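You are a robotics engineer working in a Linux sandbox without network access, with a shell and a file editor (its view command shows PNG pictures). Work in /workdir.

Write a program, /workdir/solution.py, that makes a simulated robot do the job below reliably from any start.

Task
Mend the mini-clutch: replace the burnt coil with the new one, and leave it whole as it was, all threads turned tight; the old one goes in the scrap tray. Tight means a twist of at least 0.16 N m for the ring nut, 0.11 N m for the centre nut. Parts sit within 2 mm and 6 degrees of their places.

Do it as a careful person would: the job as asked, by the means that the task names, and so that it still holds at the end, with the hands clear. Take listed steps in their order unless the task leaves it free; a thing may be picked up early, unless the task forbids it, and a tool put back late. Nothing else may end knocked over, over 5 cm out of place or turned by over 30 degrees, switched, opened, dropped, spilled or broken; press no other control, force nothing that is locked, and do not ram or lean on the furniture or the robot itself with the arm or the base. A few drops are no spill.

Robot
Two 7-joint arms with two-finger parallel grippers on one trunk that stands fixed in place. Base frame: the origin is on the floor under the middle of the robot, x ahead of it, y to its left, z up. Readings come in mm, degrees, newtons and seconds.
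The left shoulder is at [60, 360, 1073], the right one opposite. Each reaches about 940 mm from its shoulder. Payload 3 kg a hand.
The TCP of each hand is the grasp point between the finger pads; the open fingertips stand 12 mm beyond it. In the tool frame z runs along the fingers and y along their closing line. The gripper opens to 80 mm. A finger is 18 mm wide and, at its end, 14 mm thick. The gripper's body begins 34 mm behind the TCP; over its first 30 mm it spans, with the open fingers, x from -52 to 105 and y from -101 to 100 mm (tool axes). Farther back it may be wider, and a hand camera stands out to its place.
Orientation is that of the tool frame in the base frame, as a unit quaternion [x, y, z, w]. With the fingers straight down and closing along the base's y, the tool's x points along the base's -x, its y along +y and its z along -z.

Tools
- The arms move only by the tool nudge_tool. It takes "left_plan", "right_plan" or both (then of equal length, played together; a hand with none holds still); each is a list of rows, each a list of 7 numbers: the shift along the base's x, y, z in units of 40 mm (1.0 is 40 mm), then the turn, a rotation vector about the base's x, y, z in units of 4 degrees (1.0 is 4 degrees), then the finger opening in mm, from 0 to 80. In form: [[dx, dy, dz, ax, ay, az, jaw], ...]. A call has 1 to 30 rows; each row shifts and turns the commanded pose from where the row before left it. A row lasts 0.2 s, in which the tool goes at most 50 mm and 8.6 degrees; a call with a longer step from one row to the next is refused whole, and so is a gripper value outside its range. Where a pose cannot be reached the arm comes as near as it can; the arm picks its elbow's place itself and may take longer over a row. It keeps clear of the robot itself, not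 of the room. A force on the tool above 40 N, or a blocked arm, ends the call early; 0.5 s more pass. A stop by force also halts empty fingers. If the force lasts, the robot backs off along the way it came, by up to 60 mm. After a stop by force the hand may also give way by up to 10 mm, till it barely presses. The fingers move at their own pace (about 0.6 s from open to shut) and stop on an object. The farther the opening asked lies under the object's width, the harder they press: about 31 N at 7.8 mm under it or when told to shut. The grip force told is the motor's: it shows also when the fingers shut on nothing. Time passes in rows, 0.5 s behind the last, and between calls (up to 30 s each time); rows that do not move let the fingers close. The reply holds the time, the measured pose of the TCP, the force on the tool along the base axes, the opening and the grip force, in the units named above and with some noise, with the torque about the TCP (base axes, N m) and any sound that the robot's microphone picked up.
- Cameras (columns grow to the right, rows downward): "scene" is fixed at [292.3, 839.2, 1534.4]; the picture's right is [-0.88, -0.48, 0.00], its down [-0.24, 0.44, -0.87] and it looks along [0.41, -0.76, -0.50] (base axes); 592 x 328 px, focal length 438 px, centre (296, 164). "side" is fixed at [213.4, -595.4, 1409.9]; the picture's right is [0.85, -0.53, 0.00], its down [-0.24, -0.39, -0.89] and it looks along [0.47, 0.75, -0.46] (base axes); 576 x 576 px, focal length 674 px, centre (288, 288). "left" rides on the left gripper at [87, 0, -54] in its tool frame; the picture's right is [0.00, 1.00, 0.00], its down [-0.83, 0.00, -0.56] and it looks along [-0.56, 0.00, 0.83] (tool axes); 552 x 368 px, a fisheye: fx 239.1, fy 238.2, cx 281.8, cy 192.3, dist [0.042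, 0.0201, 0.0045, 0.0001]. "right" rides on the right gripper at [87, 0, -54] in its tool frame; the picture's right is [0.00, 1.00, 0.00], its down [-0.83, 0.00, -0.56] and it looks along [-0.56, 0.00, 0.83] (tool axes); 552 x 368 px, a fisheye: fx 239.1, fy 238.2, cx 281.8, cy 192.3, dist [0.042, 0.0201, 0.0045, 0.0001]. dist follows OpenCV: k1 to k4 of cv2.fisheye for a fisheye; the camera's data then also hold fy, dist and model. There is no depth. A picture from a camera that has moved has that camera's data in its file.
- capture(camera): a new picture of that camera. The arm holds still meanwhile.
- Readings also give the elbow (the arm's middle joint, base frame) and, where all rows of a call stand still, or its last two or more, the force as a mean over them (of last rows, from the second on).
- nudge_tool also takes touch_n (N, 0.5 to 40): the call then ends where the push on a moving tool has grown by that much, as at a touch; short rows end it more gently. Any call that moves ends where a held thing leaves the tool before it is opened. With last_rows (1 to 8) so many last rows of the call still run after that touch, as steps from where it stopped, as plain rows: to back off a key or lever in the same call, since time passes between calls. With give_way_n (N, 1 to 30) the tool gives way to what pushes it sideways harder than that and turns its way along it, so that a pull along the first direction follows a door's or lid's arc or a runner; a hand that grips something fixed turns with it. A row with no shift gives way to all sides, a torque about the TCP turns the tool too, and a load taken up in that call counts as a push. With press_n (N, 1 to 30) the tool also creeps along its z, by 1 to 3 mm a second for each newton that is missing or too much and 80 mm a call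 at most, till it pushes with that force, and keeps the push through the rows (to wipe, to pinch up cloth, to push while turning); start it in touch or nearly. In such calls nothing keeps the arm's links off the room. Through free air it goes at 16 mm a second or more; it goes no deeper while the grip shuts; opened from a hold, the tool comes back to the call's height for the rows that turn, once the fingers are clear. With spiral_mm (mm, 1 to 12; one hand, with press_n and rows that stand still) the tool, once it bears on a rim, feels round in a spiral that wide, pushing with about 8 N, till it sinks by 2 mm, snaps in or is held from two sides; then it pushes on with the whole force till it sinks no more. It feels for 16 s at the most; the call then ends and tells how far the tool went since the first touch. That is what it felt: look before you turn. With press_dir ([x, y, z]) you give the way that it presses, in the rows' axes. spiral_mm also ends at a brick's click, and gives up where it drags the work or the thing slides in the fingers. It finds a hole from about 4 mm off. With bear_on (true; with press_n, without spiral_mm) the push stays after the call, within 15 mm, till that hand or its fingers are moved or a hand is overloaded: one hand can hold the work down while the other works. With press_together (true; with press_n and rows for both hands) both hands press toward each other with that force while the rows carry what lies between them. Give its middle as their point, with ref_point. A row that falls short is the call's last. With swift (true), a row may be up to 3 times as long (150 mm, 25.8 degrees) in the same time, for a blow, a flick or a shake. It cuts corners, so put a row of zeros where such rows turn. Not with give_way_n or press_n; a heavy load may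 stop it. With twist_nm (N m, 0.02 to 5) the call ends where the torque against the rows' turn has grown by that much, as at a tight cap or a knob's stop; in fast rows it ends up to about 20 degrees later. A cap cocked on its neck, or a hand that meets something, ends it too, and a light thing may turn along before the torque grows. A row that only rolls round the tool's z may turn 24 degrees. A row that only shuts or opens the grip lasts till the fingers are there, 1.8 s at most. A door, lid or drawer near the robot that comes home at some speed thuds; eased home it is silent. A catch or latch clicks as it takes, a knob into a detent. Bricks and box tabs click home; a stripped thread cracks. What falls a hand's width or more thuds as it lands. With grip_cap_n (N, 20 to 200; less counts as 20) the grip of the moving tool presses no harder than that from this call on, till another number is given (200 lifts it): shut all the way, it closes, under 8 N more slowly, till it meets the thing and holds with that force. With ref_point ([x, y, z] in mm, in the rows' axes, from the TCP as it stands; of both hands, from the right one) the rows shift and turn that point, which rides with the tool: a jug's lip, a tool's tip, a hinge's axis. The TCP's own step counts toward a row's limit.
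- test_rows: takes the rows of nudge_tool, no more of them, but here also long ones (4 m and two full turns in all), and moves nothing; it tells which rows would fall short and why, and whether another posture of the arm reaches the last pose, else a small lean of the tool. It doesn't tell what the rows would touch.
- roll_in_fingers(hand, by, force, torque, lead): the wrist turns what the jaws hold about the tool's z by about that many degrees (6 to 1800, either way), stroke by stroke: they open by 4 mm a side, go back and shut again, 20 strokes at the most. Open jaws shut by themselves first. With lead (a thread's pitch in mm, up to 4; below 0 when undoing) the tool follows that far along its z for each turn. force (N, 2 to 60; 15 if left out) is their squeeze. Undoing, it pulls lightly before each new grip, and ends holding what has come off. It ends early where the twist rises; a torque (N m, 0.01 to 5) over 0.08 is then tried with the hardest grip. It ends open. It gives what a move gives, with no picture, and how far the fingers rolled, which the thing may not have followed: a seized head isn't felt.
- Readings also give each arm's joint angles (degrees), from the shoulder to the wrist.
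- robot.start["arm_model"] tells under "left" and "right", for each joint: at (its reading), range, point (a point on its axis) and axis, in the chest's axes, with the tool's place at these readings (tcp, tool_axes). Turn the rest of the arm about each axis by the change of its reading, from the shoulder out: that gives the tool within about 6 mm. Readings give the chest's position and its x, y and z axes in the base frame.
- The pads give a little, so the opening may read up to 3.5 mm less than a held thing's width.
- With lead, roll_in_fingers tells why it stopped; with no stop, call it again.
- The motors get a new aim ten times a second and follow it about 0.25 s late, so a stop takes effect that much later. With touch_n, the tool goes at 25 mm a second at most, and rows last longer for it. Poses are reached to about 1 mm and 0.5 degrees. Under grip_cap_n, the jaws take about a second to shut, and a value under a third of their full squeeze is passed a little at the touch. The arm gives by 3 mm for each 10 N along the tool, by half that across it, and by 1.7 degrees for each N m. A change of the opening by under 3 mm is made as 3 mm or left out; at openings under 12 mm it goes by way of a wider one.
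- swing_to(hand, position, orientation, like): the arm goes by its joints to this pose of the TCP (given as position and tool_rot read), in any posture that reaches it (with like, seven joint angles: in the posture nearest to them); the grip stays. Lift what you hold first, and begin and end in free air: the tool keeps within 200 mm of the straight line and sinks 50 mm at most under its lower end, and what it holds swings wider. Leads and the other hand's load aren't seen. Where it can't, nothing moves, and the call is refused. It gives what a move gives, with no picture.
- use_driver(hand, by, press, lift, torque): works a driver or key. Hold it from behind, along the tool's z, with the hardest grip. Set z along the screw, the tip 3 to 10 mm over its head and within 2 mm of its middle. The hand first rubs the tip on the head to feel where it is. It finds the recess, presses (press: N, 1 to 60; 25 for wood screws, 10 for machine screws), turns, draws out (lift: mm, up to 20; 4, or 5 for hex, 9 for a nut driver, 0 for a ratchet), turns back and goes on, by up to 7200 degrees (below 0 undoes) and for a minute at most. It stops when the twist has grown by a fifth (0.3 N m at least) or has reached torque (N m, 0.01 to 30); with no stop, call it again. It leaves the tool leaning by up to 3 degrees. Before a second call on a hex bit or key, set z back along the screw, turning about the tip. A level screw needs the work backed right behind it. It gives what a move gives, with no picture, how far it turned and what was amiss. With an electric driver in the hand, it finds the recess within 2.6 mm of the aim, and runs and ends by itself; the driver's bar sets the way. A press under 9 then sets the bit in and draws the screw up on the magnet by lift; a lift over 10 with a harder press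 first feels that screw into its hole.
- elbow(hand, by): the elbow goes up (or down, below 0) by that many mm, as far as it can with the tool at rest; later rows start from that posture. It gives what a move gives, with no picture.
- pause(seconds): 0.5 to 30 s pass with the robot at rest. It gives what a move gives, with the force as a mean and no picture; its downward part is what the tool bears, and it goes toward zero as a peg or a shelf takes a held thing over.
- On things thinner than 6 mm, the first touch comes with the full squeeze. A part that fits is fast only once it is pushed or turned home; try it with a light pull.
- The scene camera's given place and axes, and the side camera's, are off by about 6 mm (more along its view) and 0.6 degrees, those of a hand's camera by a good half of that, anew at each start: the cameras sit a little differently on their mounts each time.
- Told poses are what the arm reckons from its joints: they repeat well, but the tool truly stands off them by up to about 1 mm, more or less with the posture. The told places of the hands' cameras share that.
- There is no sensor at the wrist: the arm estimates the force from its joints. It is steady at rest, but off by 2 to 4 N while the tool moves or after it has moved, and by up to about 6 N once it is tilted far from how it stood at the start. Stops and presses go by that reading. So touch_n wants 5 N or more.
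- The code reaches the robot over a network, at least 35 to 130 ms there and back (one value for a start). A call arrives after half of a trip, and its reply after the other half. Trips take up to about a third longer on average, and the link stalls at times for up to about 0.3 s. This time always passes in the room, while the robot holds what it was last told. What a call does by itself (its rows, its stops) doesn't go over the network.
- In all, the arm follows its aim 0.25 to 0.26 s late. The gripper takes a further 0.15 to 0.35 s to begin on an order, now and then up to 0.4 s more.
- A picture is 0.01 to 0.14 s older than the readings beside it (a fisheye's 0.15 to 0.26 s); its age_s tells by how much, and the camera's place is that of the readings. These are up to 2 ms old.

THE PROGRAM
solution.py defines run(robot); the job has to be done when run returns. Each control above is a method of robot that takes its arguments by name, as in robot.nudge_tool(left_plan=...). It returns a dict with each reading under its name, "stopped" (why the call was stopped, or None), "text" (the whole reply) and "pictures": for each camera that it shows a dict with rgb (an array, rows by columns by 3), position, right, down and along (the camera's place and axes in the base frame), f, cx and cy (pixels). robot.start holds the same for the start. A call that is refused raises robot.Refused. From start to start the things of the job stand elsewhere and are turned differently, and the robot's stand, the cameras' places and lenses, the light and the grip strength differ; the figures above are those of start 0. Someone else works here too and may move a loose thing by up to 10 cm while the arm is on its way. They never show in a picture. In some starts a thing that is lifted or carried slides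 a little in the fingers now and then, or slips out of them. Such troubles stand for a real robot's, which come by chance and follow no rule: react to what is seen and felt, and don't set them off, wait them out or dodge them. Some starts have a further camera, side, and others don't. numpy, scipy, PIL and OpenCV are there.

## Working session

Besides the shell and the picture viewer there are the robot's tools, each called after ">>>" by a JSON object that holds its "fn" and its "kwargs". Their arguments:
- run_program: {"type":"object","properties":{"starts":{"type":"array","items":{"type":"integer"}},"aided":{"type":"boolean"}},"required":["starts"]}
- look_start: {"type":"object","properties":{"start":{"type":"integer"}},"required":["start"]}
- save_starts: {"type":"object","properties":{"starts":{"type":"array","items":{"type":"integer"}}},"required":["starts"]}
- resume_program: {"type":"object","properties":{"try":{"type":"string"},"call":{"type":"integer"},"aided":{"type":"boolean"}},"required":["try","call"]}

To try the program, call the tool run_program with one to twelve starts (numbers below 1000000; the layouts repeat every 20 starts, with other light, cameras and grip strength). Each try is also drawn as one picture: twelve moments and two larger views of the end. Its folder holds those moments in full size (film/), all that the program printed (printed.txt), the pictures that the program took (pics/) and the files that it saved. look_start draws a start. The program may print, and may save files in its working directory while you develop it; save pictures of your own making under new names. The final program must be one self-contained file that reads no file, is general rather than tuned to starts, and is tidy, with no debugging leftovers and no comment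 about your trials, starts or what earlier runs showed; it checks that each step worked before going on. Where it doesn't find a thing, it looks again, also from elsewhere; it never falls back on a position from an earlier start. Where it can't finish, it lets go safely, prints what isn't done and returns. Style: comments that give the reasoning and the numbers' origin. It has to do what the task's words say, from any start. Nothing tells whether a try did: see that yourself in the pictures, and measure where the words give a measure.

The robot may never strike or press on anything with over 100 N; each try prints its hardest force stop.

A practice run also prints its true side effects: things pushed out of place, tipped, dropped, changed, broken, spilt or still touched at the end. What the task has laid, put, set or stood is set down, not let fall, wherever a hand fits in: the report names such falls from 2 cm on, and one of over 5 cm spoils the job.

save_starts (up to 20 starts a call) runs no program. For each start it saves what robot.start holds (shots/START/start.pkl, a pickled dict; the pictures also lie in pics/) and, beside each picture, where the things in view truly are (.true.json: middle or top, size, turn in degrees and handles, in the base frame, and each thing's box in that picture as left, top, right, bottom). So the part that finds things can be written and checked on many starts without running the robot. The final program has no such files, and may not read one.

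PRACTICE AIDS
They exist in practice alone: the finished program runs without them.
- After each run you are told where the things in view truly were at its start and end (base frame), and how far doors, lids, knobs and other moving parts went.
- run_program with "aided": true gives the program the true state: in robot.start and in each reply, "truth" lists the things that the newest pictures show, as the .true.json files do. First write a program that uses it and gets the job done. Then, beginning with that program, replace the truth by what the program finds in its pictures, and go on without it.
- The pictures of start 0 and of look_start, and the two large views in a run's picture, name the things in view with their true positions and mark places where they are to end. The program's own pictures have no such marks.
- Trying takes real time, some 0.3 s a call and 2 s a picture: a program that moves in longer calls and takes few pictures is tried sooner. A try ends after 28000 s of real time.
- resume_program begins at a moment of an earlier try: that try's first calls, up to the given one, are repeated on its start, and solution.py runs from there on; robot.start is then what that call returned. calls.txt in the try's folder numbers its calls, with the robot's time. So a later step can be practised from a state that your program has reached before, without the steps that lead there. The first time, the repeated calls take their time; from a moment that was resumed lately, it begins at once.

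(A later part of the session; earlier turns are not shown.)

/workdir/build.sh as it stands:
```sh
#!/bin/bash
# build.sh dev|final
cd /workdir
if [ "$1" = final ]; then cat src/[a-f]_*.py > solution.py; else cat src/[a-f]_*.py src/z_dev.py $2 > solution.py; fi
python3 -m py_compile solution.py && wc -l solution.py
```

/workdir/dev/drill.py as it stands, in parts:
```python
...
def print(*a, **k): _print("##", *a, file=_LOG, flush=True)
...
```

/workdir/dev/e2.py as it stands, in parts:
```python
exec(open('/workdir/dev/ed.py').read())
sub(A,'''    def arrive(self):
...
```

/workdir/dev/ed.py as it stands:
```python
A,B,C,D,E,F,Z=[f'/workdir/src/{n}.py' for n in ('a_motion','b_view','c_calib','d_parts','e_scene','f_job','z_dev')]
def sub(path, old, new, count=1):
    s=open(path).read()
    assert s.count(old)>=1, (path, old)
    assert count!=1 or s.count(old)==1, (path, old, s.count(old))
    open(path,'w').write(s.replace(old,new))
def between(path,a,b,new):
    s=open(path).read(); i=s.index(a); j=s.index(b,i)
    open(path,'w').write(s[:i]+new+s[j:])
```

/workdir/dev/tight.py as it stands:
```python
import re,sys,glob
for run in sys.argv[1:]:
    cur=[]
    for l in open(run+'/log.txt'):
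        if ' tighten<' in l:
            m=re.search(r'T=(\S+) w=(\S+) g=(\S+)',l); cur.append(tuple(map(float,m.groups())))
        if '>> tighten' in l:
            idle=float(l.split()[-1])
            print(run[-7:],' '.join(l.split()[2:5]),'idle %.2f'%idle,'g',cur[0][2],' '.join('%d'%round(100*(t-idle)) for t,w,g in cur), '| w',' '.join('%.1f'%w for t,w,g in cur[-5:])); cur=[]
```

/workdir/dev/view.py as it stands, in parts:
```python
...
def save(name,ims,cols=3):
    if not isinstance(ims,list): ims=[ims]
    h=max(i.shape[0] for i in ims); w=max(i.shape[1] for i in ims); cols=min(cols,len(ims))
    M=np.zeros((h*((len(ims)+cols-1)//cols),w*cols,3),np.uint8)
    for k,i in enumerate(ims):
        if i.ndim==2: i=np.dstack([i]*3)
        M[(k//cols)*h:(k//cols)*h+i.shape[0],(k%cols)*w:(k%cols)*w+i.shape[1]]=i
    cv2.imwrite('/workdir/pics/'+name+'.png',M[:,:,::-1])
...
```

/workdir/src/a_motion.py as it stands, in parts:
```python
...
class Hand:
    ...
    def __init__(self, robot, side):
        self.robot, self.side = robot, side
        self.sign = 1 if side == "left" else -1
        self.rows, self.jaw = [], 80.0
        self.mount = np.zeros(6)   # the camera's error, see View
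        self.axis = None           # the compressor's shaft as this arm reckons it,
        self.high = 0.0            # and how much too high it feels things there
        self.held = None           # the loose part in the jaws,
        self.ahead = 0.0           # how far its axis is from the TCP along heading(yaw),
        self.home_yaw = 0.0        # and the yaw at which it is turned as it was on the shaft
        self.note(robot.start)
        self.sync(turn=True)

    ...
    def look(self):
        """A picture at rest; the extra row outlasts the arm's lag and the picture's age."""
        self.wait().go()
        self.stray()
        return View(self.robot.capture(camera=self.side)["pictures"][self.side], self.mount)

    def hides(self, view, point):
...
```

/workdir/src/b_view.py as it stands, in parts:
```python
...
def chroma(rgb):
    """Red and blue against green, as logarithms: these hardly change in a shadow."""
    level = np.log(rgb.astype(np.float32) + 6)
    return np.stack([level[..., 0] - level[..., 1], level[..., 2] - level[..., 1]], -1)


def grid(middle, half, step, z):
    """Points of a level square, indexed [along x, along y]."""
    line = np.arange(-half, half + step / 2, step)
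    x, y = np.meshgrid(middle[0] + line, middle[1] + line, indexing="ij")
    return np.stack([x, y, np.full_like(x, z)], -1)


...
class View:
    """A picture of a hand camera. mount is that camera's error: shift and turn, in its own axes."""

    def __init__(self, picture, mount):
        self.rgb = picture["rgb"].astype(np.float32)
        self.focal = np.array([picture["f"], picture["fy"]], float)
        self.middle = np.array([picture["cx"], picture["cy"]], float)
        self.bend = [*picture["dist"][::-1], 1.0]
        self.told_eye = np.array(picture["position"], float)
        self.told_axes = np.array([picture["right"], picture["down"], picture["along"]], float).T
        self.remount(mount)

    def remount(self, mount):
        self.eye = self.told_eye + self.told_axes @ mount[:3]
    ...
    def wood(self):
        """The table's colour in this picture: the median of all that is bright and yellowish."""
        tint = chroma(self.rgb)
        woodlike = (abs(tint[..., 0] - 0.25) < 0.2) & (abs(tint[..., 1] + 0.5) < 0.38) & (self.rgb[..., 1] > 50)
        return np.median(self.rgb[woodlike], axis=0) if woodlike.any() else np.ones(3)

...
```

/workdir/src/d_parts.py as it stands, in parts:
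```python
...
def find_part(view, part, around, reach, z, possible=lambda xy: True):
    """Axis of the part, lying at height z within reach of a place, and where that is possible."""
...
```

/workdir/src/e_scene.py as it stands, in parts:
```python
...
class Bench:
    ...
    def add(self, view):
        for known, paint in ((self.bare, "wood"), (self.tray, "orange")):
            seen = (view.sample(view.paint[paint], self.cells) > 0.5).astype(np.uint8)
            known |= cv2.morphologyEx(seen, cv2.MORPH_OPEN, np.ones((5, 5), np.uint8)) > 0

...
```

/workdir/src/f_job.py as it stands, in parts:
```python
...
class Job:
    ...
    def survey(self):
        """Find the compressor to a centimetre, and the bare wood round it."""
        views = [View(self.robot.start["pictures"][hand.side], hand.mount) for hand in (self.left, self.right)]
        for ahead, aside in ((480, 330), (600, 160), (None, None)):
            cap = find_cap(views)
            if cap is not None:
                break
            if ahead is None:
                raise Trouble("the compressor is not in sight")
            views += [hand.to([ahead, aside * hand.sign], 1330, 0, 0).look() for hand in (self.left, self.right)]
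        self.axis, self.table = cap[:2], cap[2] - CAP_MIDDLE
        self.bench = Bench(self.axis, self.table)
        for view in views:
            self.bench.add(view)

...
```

View /tmp/cmp.png

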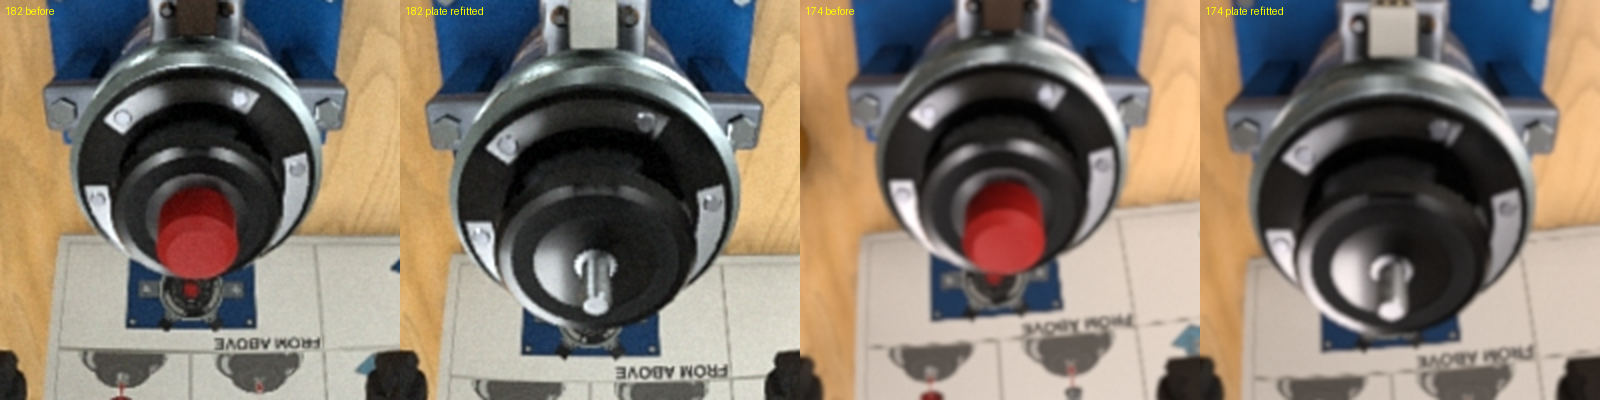

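```bash
cd /workdir && python3 dev/tight.py $(ls -d runs/076_start* | grep -v 166) 2>&1 | cut -c1-200 | tail -24
```

```text
tart160 ring nut True idle 0.03 g 37.1 -8 7 -9 12 21 37 18 34 28 | w 40.9 40.9 40.3 40.6 40.9
tart160 centre nut True idle -0.01 g 28.3 -3 -19 -11 -17 14 18 5 | w 12.2 12.2 12.2 12.8 13.6
tart161 ring nut True idle 0.02 g 35.1 1 5 -3 2 23 20 36 49 | w 40.8 40.8 40.8 40.5 40.8
tart161 centre nut True idle 0.01 g 25.8 1 -12 1 3 27 32 22 | w 12.3 12.3 12.3 12.9 13.5
tart162 ring nut True idle -0.07 g 38.0 0 0 3 0 33 48 34 41 | w 40.6 40.6 40.6 40.7 40.6
tart162 centre nut True idle -0.11 g 27.2 -4 -16 0 13 7 24 14 | w 12.2 12.2 12.3 12.8 13.5
tart163 ring nut True idle 0.03 g 31.5 -4 1 3 -1 16 20 34 46 15 | w 40.6 40.6 40.6 40.6 40.6
tart163 centre nut True idle -0.02 g 31.9 -10 -10 -15 -15 8 15 20 | w 12.2 12.2 12.2 12.5 13.4
tart164 ring nut True idle 0.04 g 28.5 -4 -8 -9 4 15 17 18 30 23 24 | w 40.9 40.6 40.9 40.9 40.6
tart164 centre nut True idle 0.07 g 28.6 2 5 5 5 -1 16 15 | w 12.2 12.2 12.2 12.5 13.5
tart165 ring nut True idle -0.09 g 34.5 6 -5 4 0 28 14 36 52 | w 40.6 40.6 40.6 40.5 40.6
tart165 centre nut True idle -0.14 g 26.5 -2 -2 -4 5 22 20 17 | w 12.2 12.2 12.2 12.9 13.6
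tart167 ring nut True idle -0.02 g 31.3 3 3 6 11 19 23 28 43 | w 41.0 41.0 41.0 40.2 41.0
tart167 centre nut True idle -0.02 g 31.0 5 -5 -8 3 14 39 16 | w 12.1 12.1 12.1 12.5 13.3
tart168 ring nut True idle 0.04 g 31.2 -12 0 -2 7 22 27 32 39 10 | w 40.8 40.8 40.6 40.8 41.0
tart168 centre nut True idle 0.02 g 31.3 -3 -12 -7 -1 27 12 8 | w 12.1 12.1 12.2 12.6 13.5
tart169 ring nut True idle -0.14 g 30.8 -6 8 -6 13 25 26 23 37 13 | w 40.8 40.8 40.8 40.8 40.8
tart169 centre nut True idle -0.11 g 30.9 4 1 -9 5 12 31 11 | w 12.0 12.0 12.0 12.4 13.6
tart170 ring nut True idle -0.06 g 31.6 0 12 -4 19 33 31 44 | w 40.8 40.8 40.8 40.7 40.4
tart170 centre nut True idle 0.02 g 31.4 -7 -12 -9 -14 8 0 -3 | w 12.2 12.2 12.2 12.6 13.5
tart171 ring nut True idle 0.06 g 40.0 9 -4 -12 10 17 17 39 54 17 | w 40.8 40.8 40.3 40.6 40.8
tart171 centre nut True idle 0.04 g 29.0 -12 -13 -5 1 21 29 33 | w 12.2 12.2 12.2 12.7 13.5
```

>>> {"fn": "run_program", "kwargs": {"starts": [184,185,186,187,188,189,190,191,192,193,194,195]}}

```text
start 184: the program ran to its end; ended at 1040 s after 513 calls; force stops 0; side effects: none; picture: runs/078_start184/film.png
truly, at the start (base frame, mm): new coil middle [770.0, -92.0, 852.0], turned -101.0 degrees; six-rib pulley middle [720.0, 90.0, 992.0], turned -90.0 degrees; clutch plate middle [720.0, 90.0, 1013.0], turned -90.0 degrees; dust cap middle [720.0, 90.0, 1036.0], turned -90.0 degrees; burnt coil middle [705.0, 90.0, 982.0], turned -90.0 degrees; scrap top [615.0, -140.0, 844.0], turned -90.0 degrees
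truly, at the end (base frame, mm): new coil middle [705.0, 90.0, 982.0], turned -89.0 degrees; six-rib pulley middle [720.0, 90.0, 992.0], turned -89.0 degrees; clutch plate middle [720.0, 90.0, 1013.0], turned -90.0 degrees; dust cap middle [720.0, 90.0, 1036.0], turned -90.0 degrees; burnt coil middle [619.0, -140.0, 856.0], turned -100.0 degrees; scrap top [615.0, -140.0, 844.0], turned -90.0 degrees; scrap tray middle [615.0, -140.0, 855.0], turned -90.0 degrees
truly, parts that move: spare ring pliers grip turns from 0 (shut) to 9 (open) degrees: -0 at the start, -0 to -0 on the way, -0 at the end
The clutch is whole again with the new coil, and the burnt one is in the tray.

start 185: the program ran to its end; ended at 1060 s after 521 calls; force stops 0; side effects: none; picture: runs/078_start185/film.png
truly, at the start (base frame, mm): new coil middle [773.0, -73.0, 852.0], turned -88.0 degrees; six-rib pulley middle [720.0, 90.0, 992.0], turned -90.0 degrees; clutch plate middle [720.0, 90.0, 1013.0], turned -90.0 degrees; dust cap middle [720.0, 90.0, 1036.0], turned -90.0 degrees; burnt coil middle [705.0, 90.0, 982.0], turned -90.0 degrees; scrap top [615.0, -140.0, 844.0], turned -90.0 degrees
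truly, at the end (base frame, mm): new coil middle [705.0, 90.0, 982.0], turned -89.0 degrees; six-rib pulley middle [720.0, 90.0, 992.0], turned -89.0 degrees; clutch plate middle [720.0, 90.0, 1013.0], turned -88.0 degrees; dust cap middle [720.0, 90.0, 1036.0], turned -90.0 degrees; burnt coil middle [619.0, -141.0, 856.0], turned -100.0 degrees; scrap top [615.0, -140.0, 844.0], turned -90.0 degrees; scrap tray middle [615.0, -140.0, 855.0], turned -90.0 degrees
truly, parts that move: spare ring pliers grip turns from 0 (shut) to 9 (open) degrees: -0 at the start, -0 to -0 on the way, -0 at the end
The clutch is whole again with the new coil, and the burnt one is in the tray.

start 186: the program ran to its end; ended at 1041 s after 539 calls; force stops 0; side effects: none; picture: runs/078_start186/film.png
truly, at the start (base frame, mm): new coil middle [758.0, -65.0, 852.0], turned -91.0 degrees; six-rib pulley middle [720.0, 90.0, 992.0], turned -90.0 degrees; clutch plate middle [720.0, 90.0, 1013.0], turned -90.0 degrees; dust cap middle [720.0, 90.0, 1036.0], turned -90.0 degrees; burnt coil middle [705.0, 90.0, 982.0], turned -90.0 degrees; scrap top [615.0, -140.0, 844.0], turned -90.0 degrees
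truly, at the end (base frame, mm): new coil middle [706.0, 90.0, 982.0], turned -90.0 degrees; six-rib pulley middle [720.0, 90.0, 992.0], turned -90.0 degrees; clutch plate middle [720.0, 90.0, 1013.0], turned -90.0 degrees; dust cap middle [720.0, 90.0, 1036.0], turned -90.0 degrees; burnt coil middle [619.0, -141.0, 856.0], turned -100.0 degrees; scrap top [615.0, -140.0, 844.0], turned -90.0 degrees; scrap tray middle [615.0, -140.0, 855.0], turned -90.0 degrees
truly, parts that move: spare ring pliers grip turns from 0 (shut) to 9 (open) degrees: -0 at the start, -0 to -0 on the way, -0 at the end
the ring nut slipped out of the fingers; trying again
The clutch is whole again with the new coil, and the burnt one is in the tray.

start 187: the program ran to its end; ended at 1078 s after 562 calls; force stops 0; side effects: none; picture: runs/078_start187/film.png
truly, at the start (base frame, mm): new coil middle [768.0, -64.0, 852.0], turned -116.0 degrees; six-rib pulley middle [720.0, 140.0, 992.0], turned -90.0 degrees; clutch plate middle [720.0, 140.0, 1013.0], turned -90.0 degrees; dust cap middle [720.0, 140.0, 1036.0], turned -90.0 degrees; burnt coil middle [705.0, 140.0, 982.0], turned -90.0 degrees; scrap top [615.0, -90.0, 844.0], turned -90.0 degrees; scrap tray middle [615.0, -90.0, 855.0], turned -90.0 degrees
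truly, at the end (base frame, mm): new coil middle [706.0, 140.0, 982.0], turned -90.0 degrees; six-rib pulley middle [720.0, 140.0, 992.0], turned -90.0 degrees; clutch plate middle [720.0, 140.0, 1013.0], turned -90.0 degrees; dust cap middle [720.0, 140.0, 1036.0], turned -91.0 degrees; burnt coil middle [619.0, -91.0, 856.0], turned -99.0 degrees; scrap top [615.0, -90.0, 844.0], turned -90.0 degrees; scrap tray middle [615.0, -90.0, 855.0], turned -90.0 degrees
truly, parts that move: spare ring pliers grip turns from 0 (shut) to 9 (open) degrees: -0 at the start, -0 to -0 on the way, -0 at the end
the dust cap is not where it was put; trying again
The clutch is whole again with the new coil, and the burnt one is in the tray.

start 188: the program ran to its end; ended at 1090 s after 560 calls; force stops 0; side effects: none; picture: runs/078_start188/film.png
truly, at the start (base frame, mm): new coil middle [776.0, -25.0, 852.0], turned -91.0 degrees; six-rib pulley middle [720.0, 190.0, 992.0], turned -90.0 degrees; clutch plate middle [720.0, 190.0, 1013.0], turned -90.0 degrees; dust cap middle [720.0, 190.0, 1036.0], turned -90.0 degrees; burnt coil middle [705.0, 190.0, 982.0], turned -90.0 degrees; scrap top [615.0, -40.0, 844.0], turned -90.0 degrees; scrap tray middle [615.0, -40.0, 855.0], turned -90.0 degrees
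truly, at the end (base frame, mm): new coil middle [705.0, 190.0, 982.0], turned -89.0 degrees; six-rib pulley middle [720.0, 190.0, 992.0], turned -90.0 degrees; clutch plate middle [720.0, 190.0, 1013.0], turned -91.0 degrees; dust cap middle [720.0, 190.0, 1036.0], turned -92.0 degrees; burnt coil middle [619.0, -39.0, 856.0], turned -100.0 degrees; scrap top [615.0, -40.0, 844.0], turned -90.0 degrees; scrap tray middle [615.0, -40.0, 855.0], turned -90.0 degrees
truly, parts that move: spare ring pliers grip turns from 0 (shut) to 9 (open) degrees: -0 at the start, -0 to -0 on the way, -0 at the end
the clutch plate slipped out of the fingers; trying again
The clutch is whole again with the new coil, and the burnt one is in the tray.

start 189: the program ran to its end; ended at 1027 s after 518 calls; force stops 0; side effects: none; picture: runs/078_start189/film.png
truly, at the start (base frame, mm): new coil middle [765.0, -120.0, 852.0], turned -81.0 degrees; six-rib pulley middle [720.0, 90.0, 992.0], turned -90.0 degrees; clutch plate middle [720.0, 90.0, 1013.0], turned -90.0 degrees; dust cap middle [720.0, 90.0, 1036.0], turned -90.0 degrees; burnt coil middle [705.0, 90.0, 982.0], turned -90.0 degrees; scrap top [615.0, -140.0, 844.0], turned -90.0 degrees
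truly, at the end (base frame, mm): new coil middle [705.0, 90.0, 982.0], turned -90.0 degrees; six-rib pulley middle [720.0, 90.0, 992.0], turned -90.0 degrees; clutch plate middle [720.0, 90.0, 1013.0], turned -91.0 degrees; dust cap middle [720.0, 90.0, 1036.0], turned -87.0 degrees; burnt coil middle [620.0, -141.0, 856.0], turned -100.0 degrees; scrap top [615.0, -140.0, 844.0], turned -90.0 degrees; scrap tray middle [615.0, -140.0, 855.0], turned -90.0 degrees
truly, parts that move: spare ring pliers grip turns from 0 (shut) to 9 (open) degrees: -0 at the start, -0 to -0 on the way, -0 at the end
the dust cap is not where it was; trying again
The clutch is whole again with the new coil, and the burnt one is in the tray.

start 190: the program ran to its end; ended at 1027 s after 518 calls; force stops 0; side effects: none; picture: runs/078_start190/film.png
truly, at the start (base frame, mm): new coil middle [766.0, -84.0, 852.0], turned -96.0 degrees; six-rib pulley middle [720.0, 90.0, 992.0], turned -90.0 degrees; clutch plate middle [720.0, 90.0, 1013.0], turned -90.0 degrees; dust cap middle [720.0, 90.0, 1036.0], turned -90.0 degrees; burnt coil middle [705.0, 90.0, 982.0], turned -90.0 degrees; scrap top [615.0, -140.0, 844.0], turned -90.0 degrees
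truly, at the end (base frame, mm): new coil middle [705.0, 90.0, 982.0], turned -90.0 degrees; six-rib pulley middle [720.0, 90.0, 992.0], turned -90.0 degrees; clutch plate middle [720.0, 90.0, 1013.0], turned -90.0 degrees; dust cap middle [720.0, 90.0, 1036.0], turned -91.0 degrees; burnt coil middle [618.0, -140.0, 856.0], turned -100.0 degrees; scrap top [615.0, -140.0, 844.0], turned -90.0 degrees; scrap tray middle [615.0, -140.0, 855.0], turned -90.0 degrees
truly, parts that move: spare ring pliers grip turns from 0 (shut) to 9 (open) degrees: -0 at the start, -0 to -0 on the way, -0 at the end
The clutch is whole again with the new coil, and the burnt one is in the tray.

start 191: the program ran to its end; ended at 113 s after 71 calls; force stops 0; side effects: none; picture: runs/078_start191/film.png
truly, at the start (base frame, mm): new coil middle [778.0, -170.0, 852.0], turned -81.0 degrees; six-rib pulley middle [720.0, 40.0, 992.0], turned -90.0 degrees; clutch plate middle [720.0, 40.0, 1013.0], turned -90.0 degrees; dust cap middle [720.0, 40.0, 1036.0], turned -90.0 degrees; burnt coil middle [705.0, 40.0, 982.0], turned -90.0 degrees; scrap top [615.0, -190.0, 844.0], turned -90.0 degrees; scrap tray middle [615.0, -190.0, 855.0], turned -90.0 degrees
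truly, at the end (base frame, mm): new coil middle [778.0, -170.0, 852.0], turned -81.0 degrees; six-rib pulley middle [720.0, 40.0, 992.0], turned -90.0 degrees; clutch plate middle [720.0, 40.0, 1013.0], turned -90.0 degrees; dust cap middle [720.0, 40.0, 1036.0], turned -90.0 degrees; burnt coil middle [705.0, 40.0, 982.0], turned -90.0 degrees; scrap top [615.0, -190.0, 844.0], turned -90.0 degrees; scrap tray middle [615.0, -190.0, 855.0], turned -90.0 degrees
truly, parts that move: spare ring pliers grip turns from 0 (shut) to 9 (open) degrees: -0 at the start, -0 to -0 on the way, -0 at the end
Stopped: the peg is not in sight.
Not done: find the shim's peg; take off the dust cap; take off the centre nut; take off the clutch plate; take off the gap shim; take off the ring nut; take off the pulley; clear the left hand; find the scrap tray; find the new coil; put the burnt coil in the scrap tray; fit the new coil; clear the right hand; fit the pulley; fit the ring nut; fit the gap shim; fit the clutch plate; fit the centre nut; fit the dust cap; clear the left hand.

start 192: the program ran to its end; ended at 1018 s after 526 calls; force stops 0; side effects: none; picture: runs/078_start192/film.png
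truly, at the start (base frame, mm): new coil middle [764.0, -109.0, 852.0], turned -103.0 degrees; six-rib pulley middle [720.0, 90.0, 992.0], turned -90.0 degrees; clutch plate middle [720.0, 90.0, 1013.0], turned -90.0 degrees; dust cap middle [720.0, 90.0, 1036.0], turned -90.0 degrees; burnt coil middle [705.0, 90.0, 982.0], turned -90.0 degrees; scrap top [615.0, -140.0, 844.0], turned -90.0 degrees
truly, at the end (base frame, mm): new coil middle [706.0, 90.0, 982.0], turned -90.0 degrees; six-rib pulley middle [720.0, 90.0, 992.0], turned -90.0 degrees; clutch plate middle [720.0, 90.0, 1013.0], turned -90.0 degrees; dust cap middle [720.0, 90.0, 1036.0], turned -91.0 degrees; burnt coil middle [619.0, -140.0, 856.0], turned -99.0 degrees; scrap top [615.0, -140.0, 844.0], turned -90.0 degrees; scrap tray middle [615.0, -140.0, 855.0], turned -90.0 degrees
truly, parts that move: spare ring pliers grip turns from 0 (shut) to 9 (open) degrees: -0 at the start, -0 to -0 on the way, -0 at the end
The clutch is whole again with the new coil, and the burnt one is in the tray.

start 193: the program ran to its end; ended at 1141 s after 588 calls; force stops 0; side effects: none; picture: runs/078_start193/film.png
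truly, at the start (base frame, mm): new coil middle [765.0, -143.0, 852.0], turned -87.0 degrees; six-rib pulley middle [720.0, 90.0, 992.0], turned -90.0 degrees; clutch plate middle [720.0, 90.0, 1013.0], turned -90.0 degrees; dust cap middle [720.0, 90.0, 1036.0], turned -90.0 degrees; burnt coil middle [705.0, 90.0, 982.0], turned -90.0 degrees; scrap top [615.0, -140.0, 844.0], turned -90.0 degrees; scrap tray middle [615.0, -140.0, 855.0], turned -90.0 degrees
truly, at the end (base frame, mm): new coil middle [705.0, 90.0, 982.0], turned -89.0 degrees; six-rib pulley middle [720.0, 90.0, 992.0], turned -90.0 degrees; clutch plate middle [720.0, 90.0, 1013.0], turned -90.0 degrees; dust cap middle [720.0, 90.0, 1036.0], turned -92.0 degrees; burnt coil middle [618.0, -139.0, 856.0], turned -100.0 degrees; scrap top [615.0, -140.0, 844.0], turned -90.0 degrees; scrap tray middle [615.0, -140.0, 855.0], turned -90.0 degrees
truly, parts that move: spare ring pliers grip turns from 0 (shut) to 9 (open) degrees: -0 at the start, -0 to -0 on the way, -0 at the end
the clutch plate slipped out of the fingers; trying again
the new coil is not where it was; trying again
the gap shim slipped out of the fingers; trying again
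The clutch is whole again with the new coil, and the burnt one is in the tray.

start 194: the program ran to its end; ended at 1045 s after 521 calls; force stops 0; side effects: none; picture: runs/078_start194/film.png
truly, at the start (base frame, mm): new coil middle [768.0, -94.0, 852.0], turned -70.0 degrees; six-rib pulley middle [720.0, 90.0, 992.0], turned -90.0 degrees; clutch plate middle [720.0, 90.0, 1013.0], turned -90.0 degrees; dust cap middle [720.0, 90.0, 1036.0], turned -90.0 degrees; burnt coil middle [705.0, 90.0, 982.0], turned -90.0 degrees; scrap top [615.0, -140.0, 844.0], turned -90.0 degrees; scrap tray middle [615.0, -140.0, 855.0], turned -90.0 degrees
truly, at the end (base frame, mm): new coil middle [706.0, 90.0, 982.0], turned -89.0 degrees; six-rib pulley middle [720.0, 90.0, 992.0], turned -89.0 degrees; clutch plate middle [720.0, 90.0, 1013.0], turned -90.0 degrees; dust cap middle [720.0, 90.0, 1036.0], turned -90.0 degrees; burnt coil middle [618.0, -141.0, 856.0], turned -100.0 degrees; scrap top [615.0, -140.0, 844.0], turned -90.0 degrees; scrap tray middle [615.0, -140.0, 855.0], turned -90.0 degrees
truly, parts that move: spare ring pliers grip turns from 0 (shut) to 9 (open) degrees: -0 at the start, -0 to -0 on the way, -0 at the end
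The clutch is whole again with the new coil, and the burnt one is in the tray.

start 195: the program ran to its end; ended at 1034 s after 526 calls; force stops 0; side effects: none; picture: runs/078_start195/film.png
truly, at the start (base frame, mm): new coil middle [784.0, -188.0, 852.0], turned -112.0 degrees; six-rib pulley middle [720.0, 40.0, 992.0], turned -90.0 degrees; clutch plate middle [720.0, 40.0, 1013.0], turned -90.0 degrees; dust cap middle [720.0, 40.0, 1036.0], turned -90.0 degrees; burnt coil middle [705.0, 40.0, 982.0], turned -90.0 degrees; scrap top [615.0, -190.0, 844.0], turned -90.0 degrees
truly, at the end (base frame, mm): new coil middle [705.0, 40.0, 982.0], turned -90.0 degrees; six-rib pulley middle [720.0, 40.0, 992.0], turned -90.0 degrees; clutch plate middle [720.0, 40.0, 1013.0], turned -90.0 degrees; dust cap middle [720.0, 40.0, 1036.0], turned -90.0 degrees; burnt coil middle [620.0, -191.0, 856.0], turned -100.0 degrees; scrap top [615.0, -190.0, 844.0], turned -90.0 degrees; scrap tray middle [615.0, -190.0, 855.0], turned -90.0 degrees
truly, parts that move: spare ring pliers grip turns from 0 (shut) to 9 (open) degrees: -0 at the start, -0 to -0 on the way, -0 at the end
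The clutch is whole again with the new coil, and the burnt one is in the tray.
```

```bash
cd /workdir && cp solution.py final_078.py && ls runs/078_start191/pics/*_left.png | xargs -n1 basename | tr '\n' ' ' && python3 - <<'E'
from PIL import Image, ImageDraw
import glob
fs=sorted(glob.glob('/workdir/runs/078_start191/pics/*_left.png'))[-6:]
W,H=460,307
im=Image.new('RGB',(W*3,H*2))
for i,f in enumerate(fs):
    p=Image.open(f).convert('RGB').resize((W,H)); ImageDraw.Draw(p).text((5,5),f[-12:],fill=(255,255,0)); im.paste(p,((i%3)*W,(i//3)*H))
im.save('/tmp/peg.png')
E
```

```text
000_left.png 002_left.png 007_left.png 012_left.png 014_left.png 016_left.png 019_left.png 021_left.png 024_left.png 026_left.png 049_left.png 051_left.png 074_left.png 076_left.png 078_left.png 081_left.png 083_left.png 085_left.png 
```

View /tmp/peg.png

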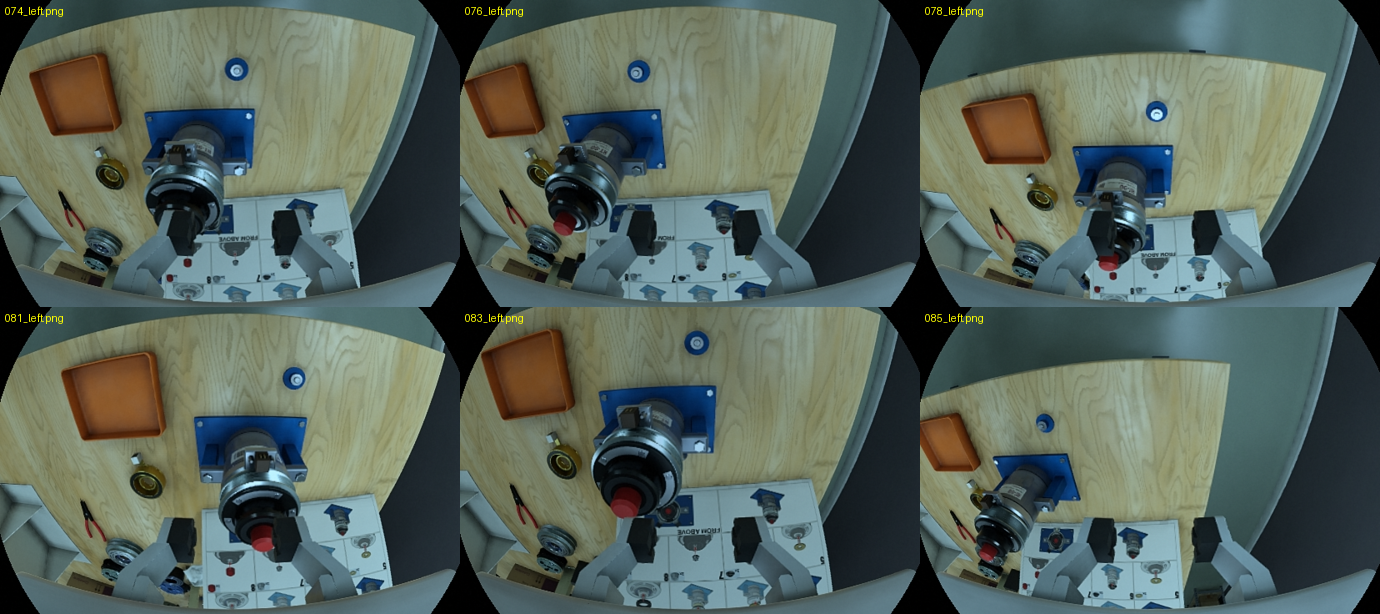

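```bash
cd /workdir && cat > dev/woodstat.py <<'E'
import glob, json, sys, numpy as np
from PIL import Image
sys.path.insert(0,'/workdir'); import final_078 as S
def load(f):
    j=json.load(open(f[:-4]+'.json')); j['rgb']=np.array(Image.open(f).convert('RGB')); return j
def robust(rgb):
    t=S.chroma(rgb); m=(t[...,0]-t[...,1]>0.3)&(t[...,0]<0.65)&(rgb[...,1]>40)
    return np.median(rgb[m],axis=0), m.mean()
if __name__=='__main__':
    rows={}
    for d in sorted(glob.glob('runs/0*_start*'))+sorted(glob.glob('shots/*')):
        n=int(d.split('start')[-1].split('/')[-1])
        for side in ('left','right'):
            if (n,side) in rows: continue
            f=f'{d}/pics/000_{side}.png'
            try: v=S.View(load(f),np.zeros(6))
            except Exception as e: continue
            w,sh=robust(v.rgb); rows[n,side]=(*S.chroma(w),w[1],sh,*S.chroma(v.wood))
    k=list(rows); a=np.array(list(rows.values())); np.set_printoptions(precision=2,suppress=True,linewidth=150)
    print(len(k),'cameras; red, blue, green level, share | old red, blue'); print('mean',a.mean(0)); print('sd',a.std(0))
    for name,o in (('lowest red',a[:,0].argsort()[:5]),('highest red',a[:,0].argsort()[-3:]),('lowest blue',a[:,1].argsort()[:3]),('highest blue',a[:,1].argsort()[-3:]),('darkest',a[:,2].argsort()[:2]),('least yellow',(a[:,0]-a[:,1]).argsort()[:3])):
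        print(name); [print('  ',k[i],a[i]) for i in o]
    v=S.View(load('runs/078_start191/pics/074_left.png'),np.zeros(6)); print('191 peg view: old',v.wood,S.chroma(v.wood),'robust',robust(v.rgb),S.chroma(robust(v.rgb)[0]))
E
python3 dev/woodstat.py
```

```text
280 cameras; red, blue, green level, share | old red, blue
mean [  0.2   -0.35 164.89   0.36   0.2   -0.35]
sd [ 0.03  0.04 20.77  0.08  0.03  0.04]
lowest red
   (116, 'left') [  0.09  -0.33 190.     0.29   0.09  -0.33]
   (62, 'left') [  0.11  -0.27 177.     0.12   0.08  -0.24]
   (64, 'left') [  0.11  -0.33 139.     0.27   0.1   -0.32]
   (138, 'right') [  0.13  -0.33 177.     0.42   0.12  -0.32]
   (109, 'right') [  0.14  -0.31 166.     0.4    0.13  -0.3 ]
highest red
   (16, 'right') [  0.28  -0.4  140.     0.52   0.26  -0.39]
   (134, 'left') [  0.28  -0.44 145.     0.33   0.27  -0.4 ]
   (112, 'left') [  0.29  -0.39 174.     0.34   0.27  -0.31]
lowest blue
   (191, 'left') [ 0.25 -0.55 93.    0.04  0.39 -0.55]
   (157, 'right') [  0.25  -0.5  123.     0.46   0.24  -0.48]
   (9, 'right') [  0.27  -0.45 151.     0.45   0.26  -0.42]
highest blue
   (62, 'left') [  0.11  -0.27 177.     0.12   0.08  -0.24]
   (172, 'left') [  0.15  -0.26 177.     0.29   0.15  -0.25]
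   (125, 'left') [  0.18  -0.25 205.     0.25   0.16  -0.24]
darkest
   (191, 'left') [ 0.25 -0.55 93.    0.04  0.39 -0.55]
   (1, 'right') [  0.25  -0.36 122.     0.47   0.25  -0.36]
least yellow
   (62, 'left') [  0.11  -0.27 177.     0.12   0.08  -0.24]
   (172, 'left') [  0.15  -0.26 177.     0.29   0.15  -0.25]
   (116, 'left') [  0.09  -0.33 190.     0.29   0.09  -0.33]
191 peg view: old [119.  77.  39.] [ 0.41 -0.61] robust (array([107.,  78.,  40.], dtype=float32), np.float64(0.06540445809703843)) [ 0.3 -0.6]
```

```bash
cd /workdir && grep -n "View(" src/*.py dev/resume_tpl.py | cut -c1-170; python3 - <<'E'
exec(open('dev/ed.py').read())
sub(A, '''        self.mount = np.zeros(6)   # the camera's error, see View
''', '''        self.mount = np.zeros(6)   # the camera's error, see View
        self.tint = wood_tint(robot.start["pictures"][side]["rgb"])
''')
sub(A, '''return View(self.robot.capture(camera=self.side)["pictures"][self.side], self.mount)
''', '''return self.view(self.robot.capture(camera=self.side))

    def view(self, reply):
        return View(reply["pictures"][self.side], self.mount, self.tint)
''')
sub(B, '''def grid(middle, half, step, z):''', '''def wood_tint(rgb):
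    """The table's chroma as this camera shows it, whatever its colour cast, from a picture taken high above it.

    Floor, walls and gripper are about grey and fill well over a quarter of that; wood is 0.55 warmer than grey."""
    tint = chroma(rgb)[rgb.max(-1) > 40]
    warmth = tint[:, 0] - tint[:, 1]
    return np.median(tint[warmth >= min(np.percentile(warmth, 25) + 0.3, np.percentile(warmth, 90))], axis=0)


def grid(middle, half, step, z):''')
sub(B, '''    """A picture of a hand camera. mount is that camera's error: shift and turn, in its own axes."""

    def __init__(self, picture, mount):
        self.rgb = picture["rgb"].astype(np.float32)
''', '''    """A picture of a hand camera. mount is its error (shift and turn, in its own axes), tint its wood_tint."""

    def __init__(self, picture, mount, tint):
        self.rgb, self.tint = picture["rgb"].astype(np.float32), tint
''')
sub(B, '''the median of all that is bright and yellowish."""
        tint = chroma(self.rgb)
        woodlike = (abs(tint[..., 0] - 0.25) < 0.2) & (abs(tint[..., 1] + 0.5) < 0.38) & (self.rgb[..., 1] > 50)
''', '''the median of all that has its tint, or a deeper one, as in shade."""
        red, blue = np.moveaxis(chroma(self.rgb) - self.tint, -1, 0)
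        woodlike = (abs(red - 0.05) < 0.2) & (abs(blue + 0.15) < 0.38) & (self.rgb[..., 1] > 50)
''')
import glob
for p in (E,F):
    s=open(p).read()
    old='[View(self.robot.start["pictures"][hand.side], hand.mount) for hand in (self.left, self.right)]'
    if old in s: open(p,'w').write(s.replace(old,'[hand.view(self.robot.start) for hand in (self.left, self.right)]')); print('done',p)
E
cat src/[a-f]_*.py > /tmp/cand.py && awk 'length>120' /tmp/cand.py | wc -l && cat > dev/woodtest.py <<'E'
import glob, sys, numpy as np
sys.path[:0]=['/workdir','/workdir/dev','/tmp']
import final_078 as O, cand as N
from woodstat import load
np.set_printoptions(precision=2,suppress=True,linewidth=150)
seen=set(); res=[]; casts=[]; rng=np.random.default_rng(0)
for d in sorted(glob.glob('runs/0[3-9]*_start*'),reverse=True):
    n=int(d.split('start')[-1])
    for side in ('left','right'):
        fs=sorted(glob.glob(f'{d}/pics/*_{side}.png'))
        if (n,side) in seen or len(fs)<8 or not fs[0].endswith(f'000_{side}.png'): continue
        seen.add((n,side)); first=load(fs[0])['rgb']; tint=N.wood_tint(first)
        worst=0
        for f in fs[::3]:
            p=load(f); worst=max(worst,np.abs(O.chroma(O.View(p,np.zeros(6)).wood)-O.chroma(N.View(p,np.zeros(6),tint).wood)).max())
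        res.append((worst,n,side,tint))
        for _ in range(4):
            g=rng.uniform(-0.35,0.35,2); gain=np.exp([g[0],0,g[1]]); gain/=gain.max()
            casts.append(np.abs(N.wood_tint((first*gain).astype(np.uint8))-tint-g).max())
res.sort(key=lambda r:-r[0]); print(len(res),'cameras; largest change of the wood estimate:'); [print('  ',round(float(r[0]),3),*r[1:]) for r in res[:5]]
print('median',np.median([r[0] for r in res]),'artificial casts: error 50/99/100%',np.percentile(casts,[50,99,100]))
tint=N.wood_tint(load('runs/078_start191/pics/000_left.png')['rgb'])
for k in ('074','076','078','081','083','085'):
    v=N.View(load(f'runs/078_start191/pics/{k}_left.png'),np.zeros(6),tint); ax=np.array([720.,40])
    print(k,v.wood,N.find_part(v,N.PEG,ax,250,840,lambda xy:np.linalg.norm(xy-ax)>110))
E
python3 dev/woodtest.py
```

```text
src/a_motion.py:210:        return View(self.robot.capture(camera=self.side)["pictures"][self.side], self.mount)
src/f_job.py:162:        views = [View(self.robot.start["pictures"][hand.side], hand.mount) for hand in (self.left, self.right)]
done /workdir/src/f_job.py
0
256 cameras; largest change of the wood estimate:
   0.475 191 left [-0.06 -0.23]
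   0.081 111 left [ 0.17 -0.3 ]
   0.076 112 left [ 0.28 -0.4 ]
   0.074 104 right [ 0.24 -0.42]
   0.071 100 left [ 0.23 -0.43]
median 0.009209871292114258 artificial casts: error 50/99/100% [0.01 0.03 0.04]
074 [126. 135. 107.] [588.55 102.1 ]
076 [123. 132. 106.] [589.15 102.45]
078 [140. 150. 118.] [588.5  102.75]
081 [132. 140. 111.] [588.65 101.7 ]
083 [115. 123.  98.] [589.05 101.9 ]
085 [138. 147. 117.] [589.8  102.65]
```

```bash
cd /workdir && cat > /tmp/w2.py <<'E'
import glob, sys, numpy as np
sys.path[:0]=['/workdir','/workdir/dev','/tmp']
import final_078 as O, cand as N
from woodstat import load
np.set_printoptions(precision=2,suppress=True,linewidth=150)
for d,side in (('052_start111','left'),('067_start112','left'),('052_start104','right'),('052_start100','left')):
    fs=sorted(glob.glob(f'runs/{d}/pics/*_{side}.png')); tint=N.wood_tint(load(fs[0])['rgb'])
    a=np.array([[*O.chroma(O.View(p,np.zeros(6)).wood),*O.chroma(N.View(p,np.zeros(6),tint).wood)] for p in map(load,fs)])
    i=np.abs(a[:,:2]-a[:,2:]).max(1).argmax(); print(d,fs[i][-13:],'old,new',a[i],'usual',np.median(a,0),'spread',a.std(0))
E
python3 /tmp/w2.py; ./build.sh final
```

```text
052_start111 /012_left.png old,new [ 0.16 -0.3   0.17 -0.27] usual [ 0.17 -0.32  0.17 -0.32] spread [0.01 0.01 0.01 0.01]
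067_start112 /000_left.png old,new [ 0.27 -0.31  0.28 -0.39] usual [ 0.29 -0.37  0.29 -0.39] spread [0.02 0.01 0.01 0.01]
052_start104 776_right.png old,new [ 0.18 -0.37  0.25 -0.41] usual [ 0.21 -0.4   0.25 -0.43] spread [0.02 0.02 0.   0.01]
052_start100 /358_left.png old,new [ 0.2  -0.4   0.26 -0.47] usual [ 0.22 -0.42  0.24 -0.44] spread [0.01 0.01 0.01 0.01]
1445 solution.py
```

>>> {"fn": "save_starts", "kwargs": {"starts": [1000,1001,1002,1003,1004,1005,1006,1007,1008,1009,1010,1011,1012,1013,1014,1015,1016,1017,1018,1019]}}

```text
shots/1000: start.pkl, pics/000_scene.true.json, pics/000_right.true.json, pics/000_left.true.json, pics/000_side.true.json
shots/1001: start.pkl, pics/000_scene.true.json, pics/000_right.true.json, pics/000_left.true.json, pics/000_side.true.json
shots/1002: start.pkl, pics/000_scene.true.json, pics/000_right.true.json, pics/000_left.true.json, pics/000_side.true.json
shots/1003: start.pkl, pics/000_scene.true.json, pics/000_right.true.json, pics/000_left.true.json, pics/000_side.true.json
shots/1004: start.pkl, pics/000_scene.true.json, pics/000_right.true.json, pics/000_left.true.json, pics/000_side.true.json
shots/1005: start.pkl, pics/000_scene.true.json, pics/000_right.true.json, pics/000_left.true.json, pics/000_side.true.json
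shots/1006: start.pkl, pics/000_scene.true.json, pics/000_right.true.json, pics/000_left.true.json, pics/000_side.true.json
shots/1007: start.pkl, pics/000_scene.true.json, pics/000_right.true.json, pics/000_left.true.json, pics/000_side.true.json
shots/1008: start.pkl, pics/000_scene.true.json, pics/000_right.true.json, pics/000_left.true.json, pics/000_side.true.json
shots/1009: start.pkl, pics/000_scene.true.json, pics/000_right.true.json, pics/000_left.true.json, pics/000_side.true.json
shots/1010: start.pkl, pics/000_scene.true.json, pics/000_right.true.json, pics/000_left.true.json, pics/000_side.true.json
shots/1011: start.pkl, pics/000_scene.true.json, pics/000_right.true.json, pics/000_left.true.json, pics/000_side.true.json
shots/1012: start.pkl, pics/000_scene.true.json, pics/000_right.true.json, pics/000_left.true.json, pics/000_side.true.json
shots/1013: start.pkl, pics/000_scene.true.json, pics/000_right.true.json, pics/000_left.true.json, pics/000_side.true.json
shots/1014: start.pkl, pics/000_scene.true.json, pics/000_right.true.json, pics/000_left.true.json, pics/000_side.true.json
shots/1015: start.pkl, pics/000_scene.true.json, pics/000_right.true.json, pics/000_left.true.json, pics/000_side.true.json
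shots/1016: start.pkl, pics/000_scene.true.json, pics/000_right.true.json, pics/000_left.true.json, pics/000_side.true.json
shots/1017: start.pkl, pics/000_scene.true.json, pics/000_right.true.json, pics/000_left.true.json, pics/000_side.true.json
shots/1018: start.pkl, pics/000_scene.true.json, pics/000_right.true.json, pics/000_left.true.json, pics/000_side.true.json
shots/1019: start.pkl, pics/000_scene.true.json, pics/000_right.true.json, pics/000_left.true.json, pics/000_side.true.json
```

>>> {"fn": "save_starts", "kwargs": {"starts": [1020,1021,1022,1023,1024,1025,1026,1027,1028,1029,1030,1031,1032,1033,1034,1035,1036,1037,1038,1039]}}

```text
shots/1020: start.pkl, pics/000_scene.true.json, pics/000_right.true.json, pics/000_left.true.json, pics/000_side.true.json
shots/1021: start.pkl, pics/000_scene.true.json, pics/000_right.true.json, pics/000_left.true.json, pics/000_side.true.json
shots/1022: start.pkl, pics/000_scene.true.json, pics/000_right.true.json, pics/000_left.true.json, pics/000_side.true.json
shots/1023: start.pkl, pics/000_scene.true.json, pics/000_right.true.json, pics/000_left.true.json, pics/000_side.true.json
shots/1024: start.pkl, pics/000_scene.true.json, pics/000_right.true.json, pics/000_left.true.json, pics/000_side.true.json
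shots/1025: start.pkl, pics/000_scene.true.json, pics/000_right.true.json, pics/000_left.true.json, pics/000_side.true.json
shots/1026: start.pkl, pics/000_scene.true.json, pics/000_right.true.json, pics/000_left.true.json, pics/000_side.true.json
shots/1027: start.pkl, pics/000_scene.true.json, pics/000_right.true.json, pics/000_left.true.json, pics/000_side.true.json
shots/1028: start.pkl, pics/000_scene.true.json, pics/000_right.true.json, pics/000_left.true.json, pics/000_side.true.json
shots/1029: start.pkl, pics/000_scene.true.json, pics/000_right.true.json, pics/000_left.true.json, pics/000_side.true.json
shots/1030: start.pkl, pics/000_scene.true.json, pics/000_right.true.json, pics/000_left.true.json, pics/000_side.true.json
shots/1031: start.pkl, pics/000_scene.true.json, pics/000_right.true.json, pics/000_left.true.json, pics/000_side.true.json
shots/1032: start.pkl, pics/000_scene.true.json, pics/000_right.true.json, pics/000_left.true.json, pics/000_side.true.json
shots/1033: start.pkl, pics/000_scene.true.json, pics/000_right.true.json, pics/000_left.true.json, pics/000_side.true.json
shots/1034: start.pkl, pics/000_scene.true.json, pics/000_right.true.json, pics/000_left.true.json, pics/000_side.true.json
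shots/1035: start.pkl, pics/000_scene.true.json, pics/000_right.true.json, pics/000_left.true.json, pics/000_side.true.json
shots/1036: start.pkl, pics/000_scene.true.json, pics/000_right.true.json, pics/000_left.true.json, pics/000_side.true.json
shots/1037: start.pkl, pics/000_scene.true.json, pics/000_right.true.json, pics/000_left.true.json, pics/000_side.true.json
shots/1038: start.pkl, pics/000_scene.true.json, pics/000_right.true.json, pics/000_left.true.json, pics/000_side.true.json
shots/1039: start.pkl, pics/000_scene.true.json, pics/000_right.true.json, pics/000_left.true.json, pics/000_side.true.json
```

>>> {"fn": "save_starts", "kwargs": {"starts": [1040,1041,1042,1043,1044,1045,1046,1047,1048,1049,1050,1051,1052,1053,1054,1055,1056,1057,1058,1059]}}

```text
shots/1040: start.pkl, pics/000_scene.true.json, pics/000_right.true.json, pics/000_left.true.json, pics/000_side.true.json
shots/1041: start.pkl, pics/000_scene.true.json, pics/000_right.true.json, pics/000_left.true.json, pics/000_side.true.json
shots/1042: start.pkl, pics/000_scene.true.json, pics/000_right.true.json, pics/000_left.true.json, pics/000_side.true.json
shots/1043: start.pkl, pics/000_scene.true.json, pics/000_right.true.json, pics/000_left.true.json, pics/000_side.true.json
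shots/1044: start.pkl, pics/000_scene.true.json, pics/000_right.true.json, pics/000_left.true.json, pics/000_side.true.json
shots/1045: start.pkl, pics/000_scene.true.json, pics/000_right.true.json, pics/000_left.true.json, pics/000_side.true.json
shots/1046: start.pkl, pics/000_scene.true.json, pics/000_right.true.json, pics/000_left.true.json, pics/000_side.true.json
shots/1047: start.pkl, pics/000_scene.true.json, pics/000_right.true.json, pics/000_left.true.json, pics/000_side.true.json
shots/1048: start.pkl, pics/000_scene.true.json, pics/000_right.true.json, pics/000_left.true.json, pics/000_side.true.json
shots/1049: start.pkl, pics/000_scene.true.json, pics/000_right.true.json, pics/000_left.true.json, pics/000_side.true.json
shots/1050: start.pkl, pics/000_scene.true.json, pics/000_right.true.json, pics/000_left.true.json, pics/000_side.true.json
shots/1051: start.pkl, pics/000_scene.true.json, pics/000_right.true.json, pics/000_left.true.json, pics/000_side.true.json
shots/1052: start.pkl, pics/000_scene.true.json, pics/000_right.true.json, pics/000_left.true.json, pics/000_side.true.json
shots/1053: start.pkl, pics/000_scene.true.json, pics/000_right.true.json, pics/000_left.true.json, pics/000_side.true.json
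shots/1054: start.pkl, pics/000_scene.true.json, pics/000_right.true.json, pics/000_left.true.json, pics/000_side.true.json
shots/1055: start.pkl, pics/000_scene.true.json, pics/000_right.true.json, pics/000_left.true.json, pics/000_side.true.json
shots/1056: start.pkl, pics/000_scene.true.json, pics/000_right.true.json, pics/000_left.true.json, pics/000_side.true.json
shots/1057: start.pkl, pics/000_scene.true.json, pics/000_right.true.json, pics/000_left.true.json, pics/000_side.true.json
shots/1058: start.pkl, pics/000_scene.true.json, pics/000_right.true.json, pics/000_left.true.json, pics/000_side.true.json
shots/1059: start.pkl, pics/000_scene.true.json, pics/000_right.true.json, pics/000_left.true.json, pics/000_side.true.json
```

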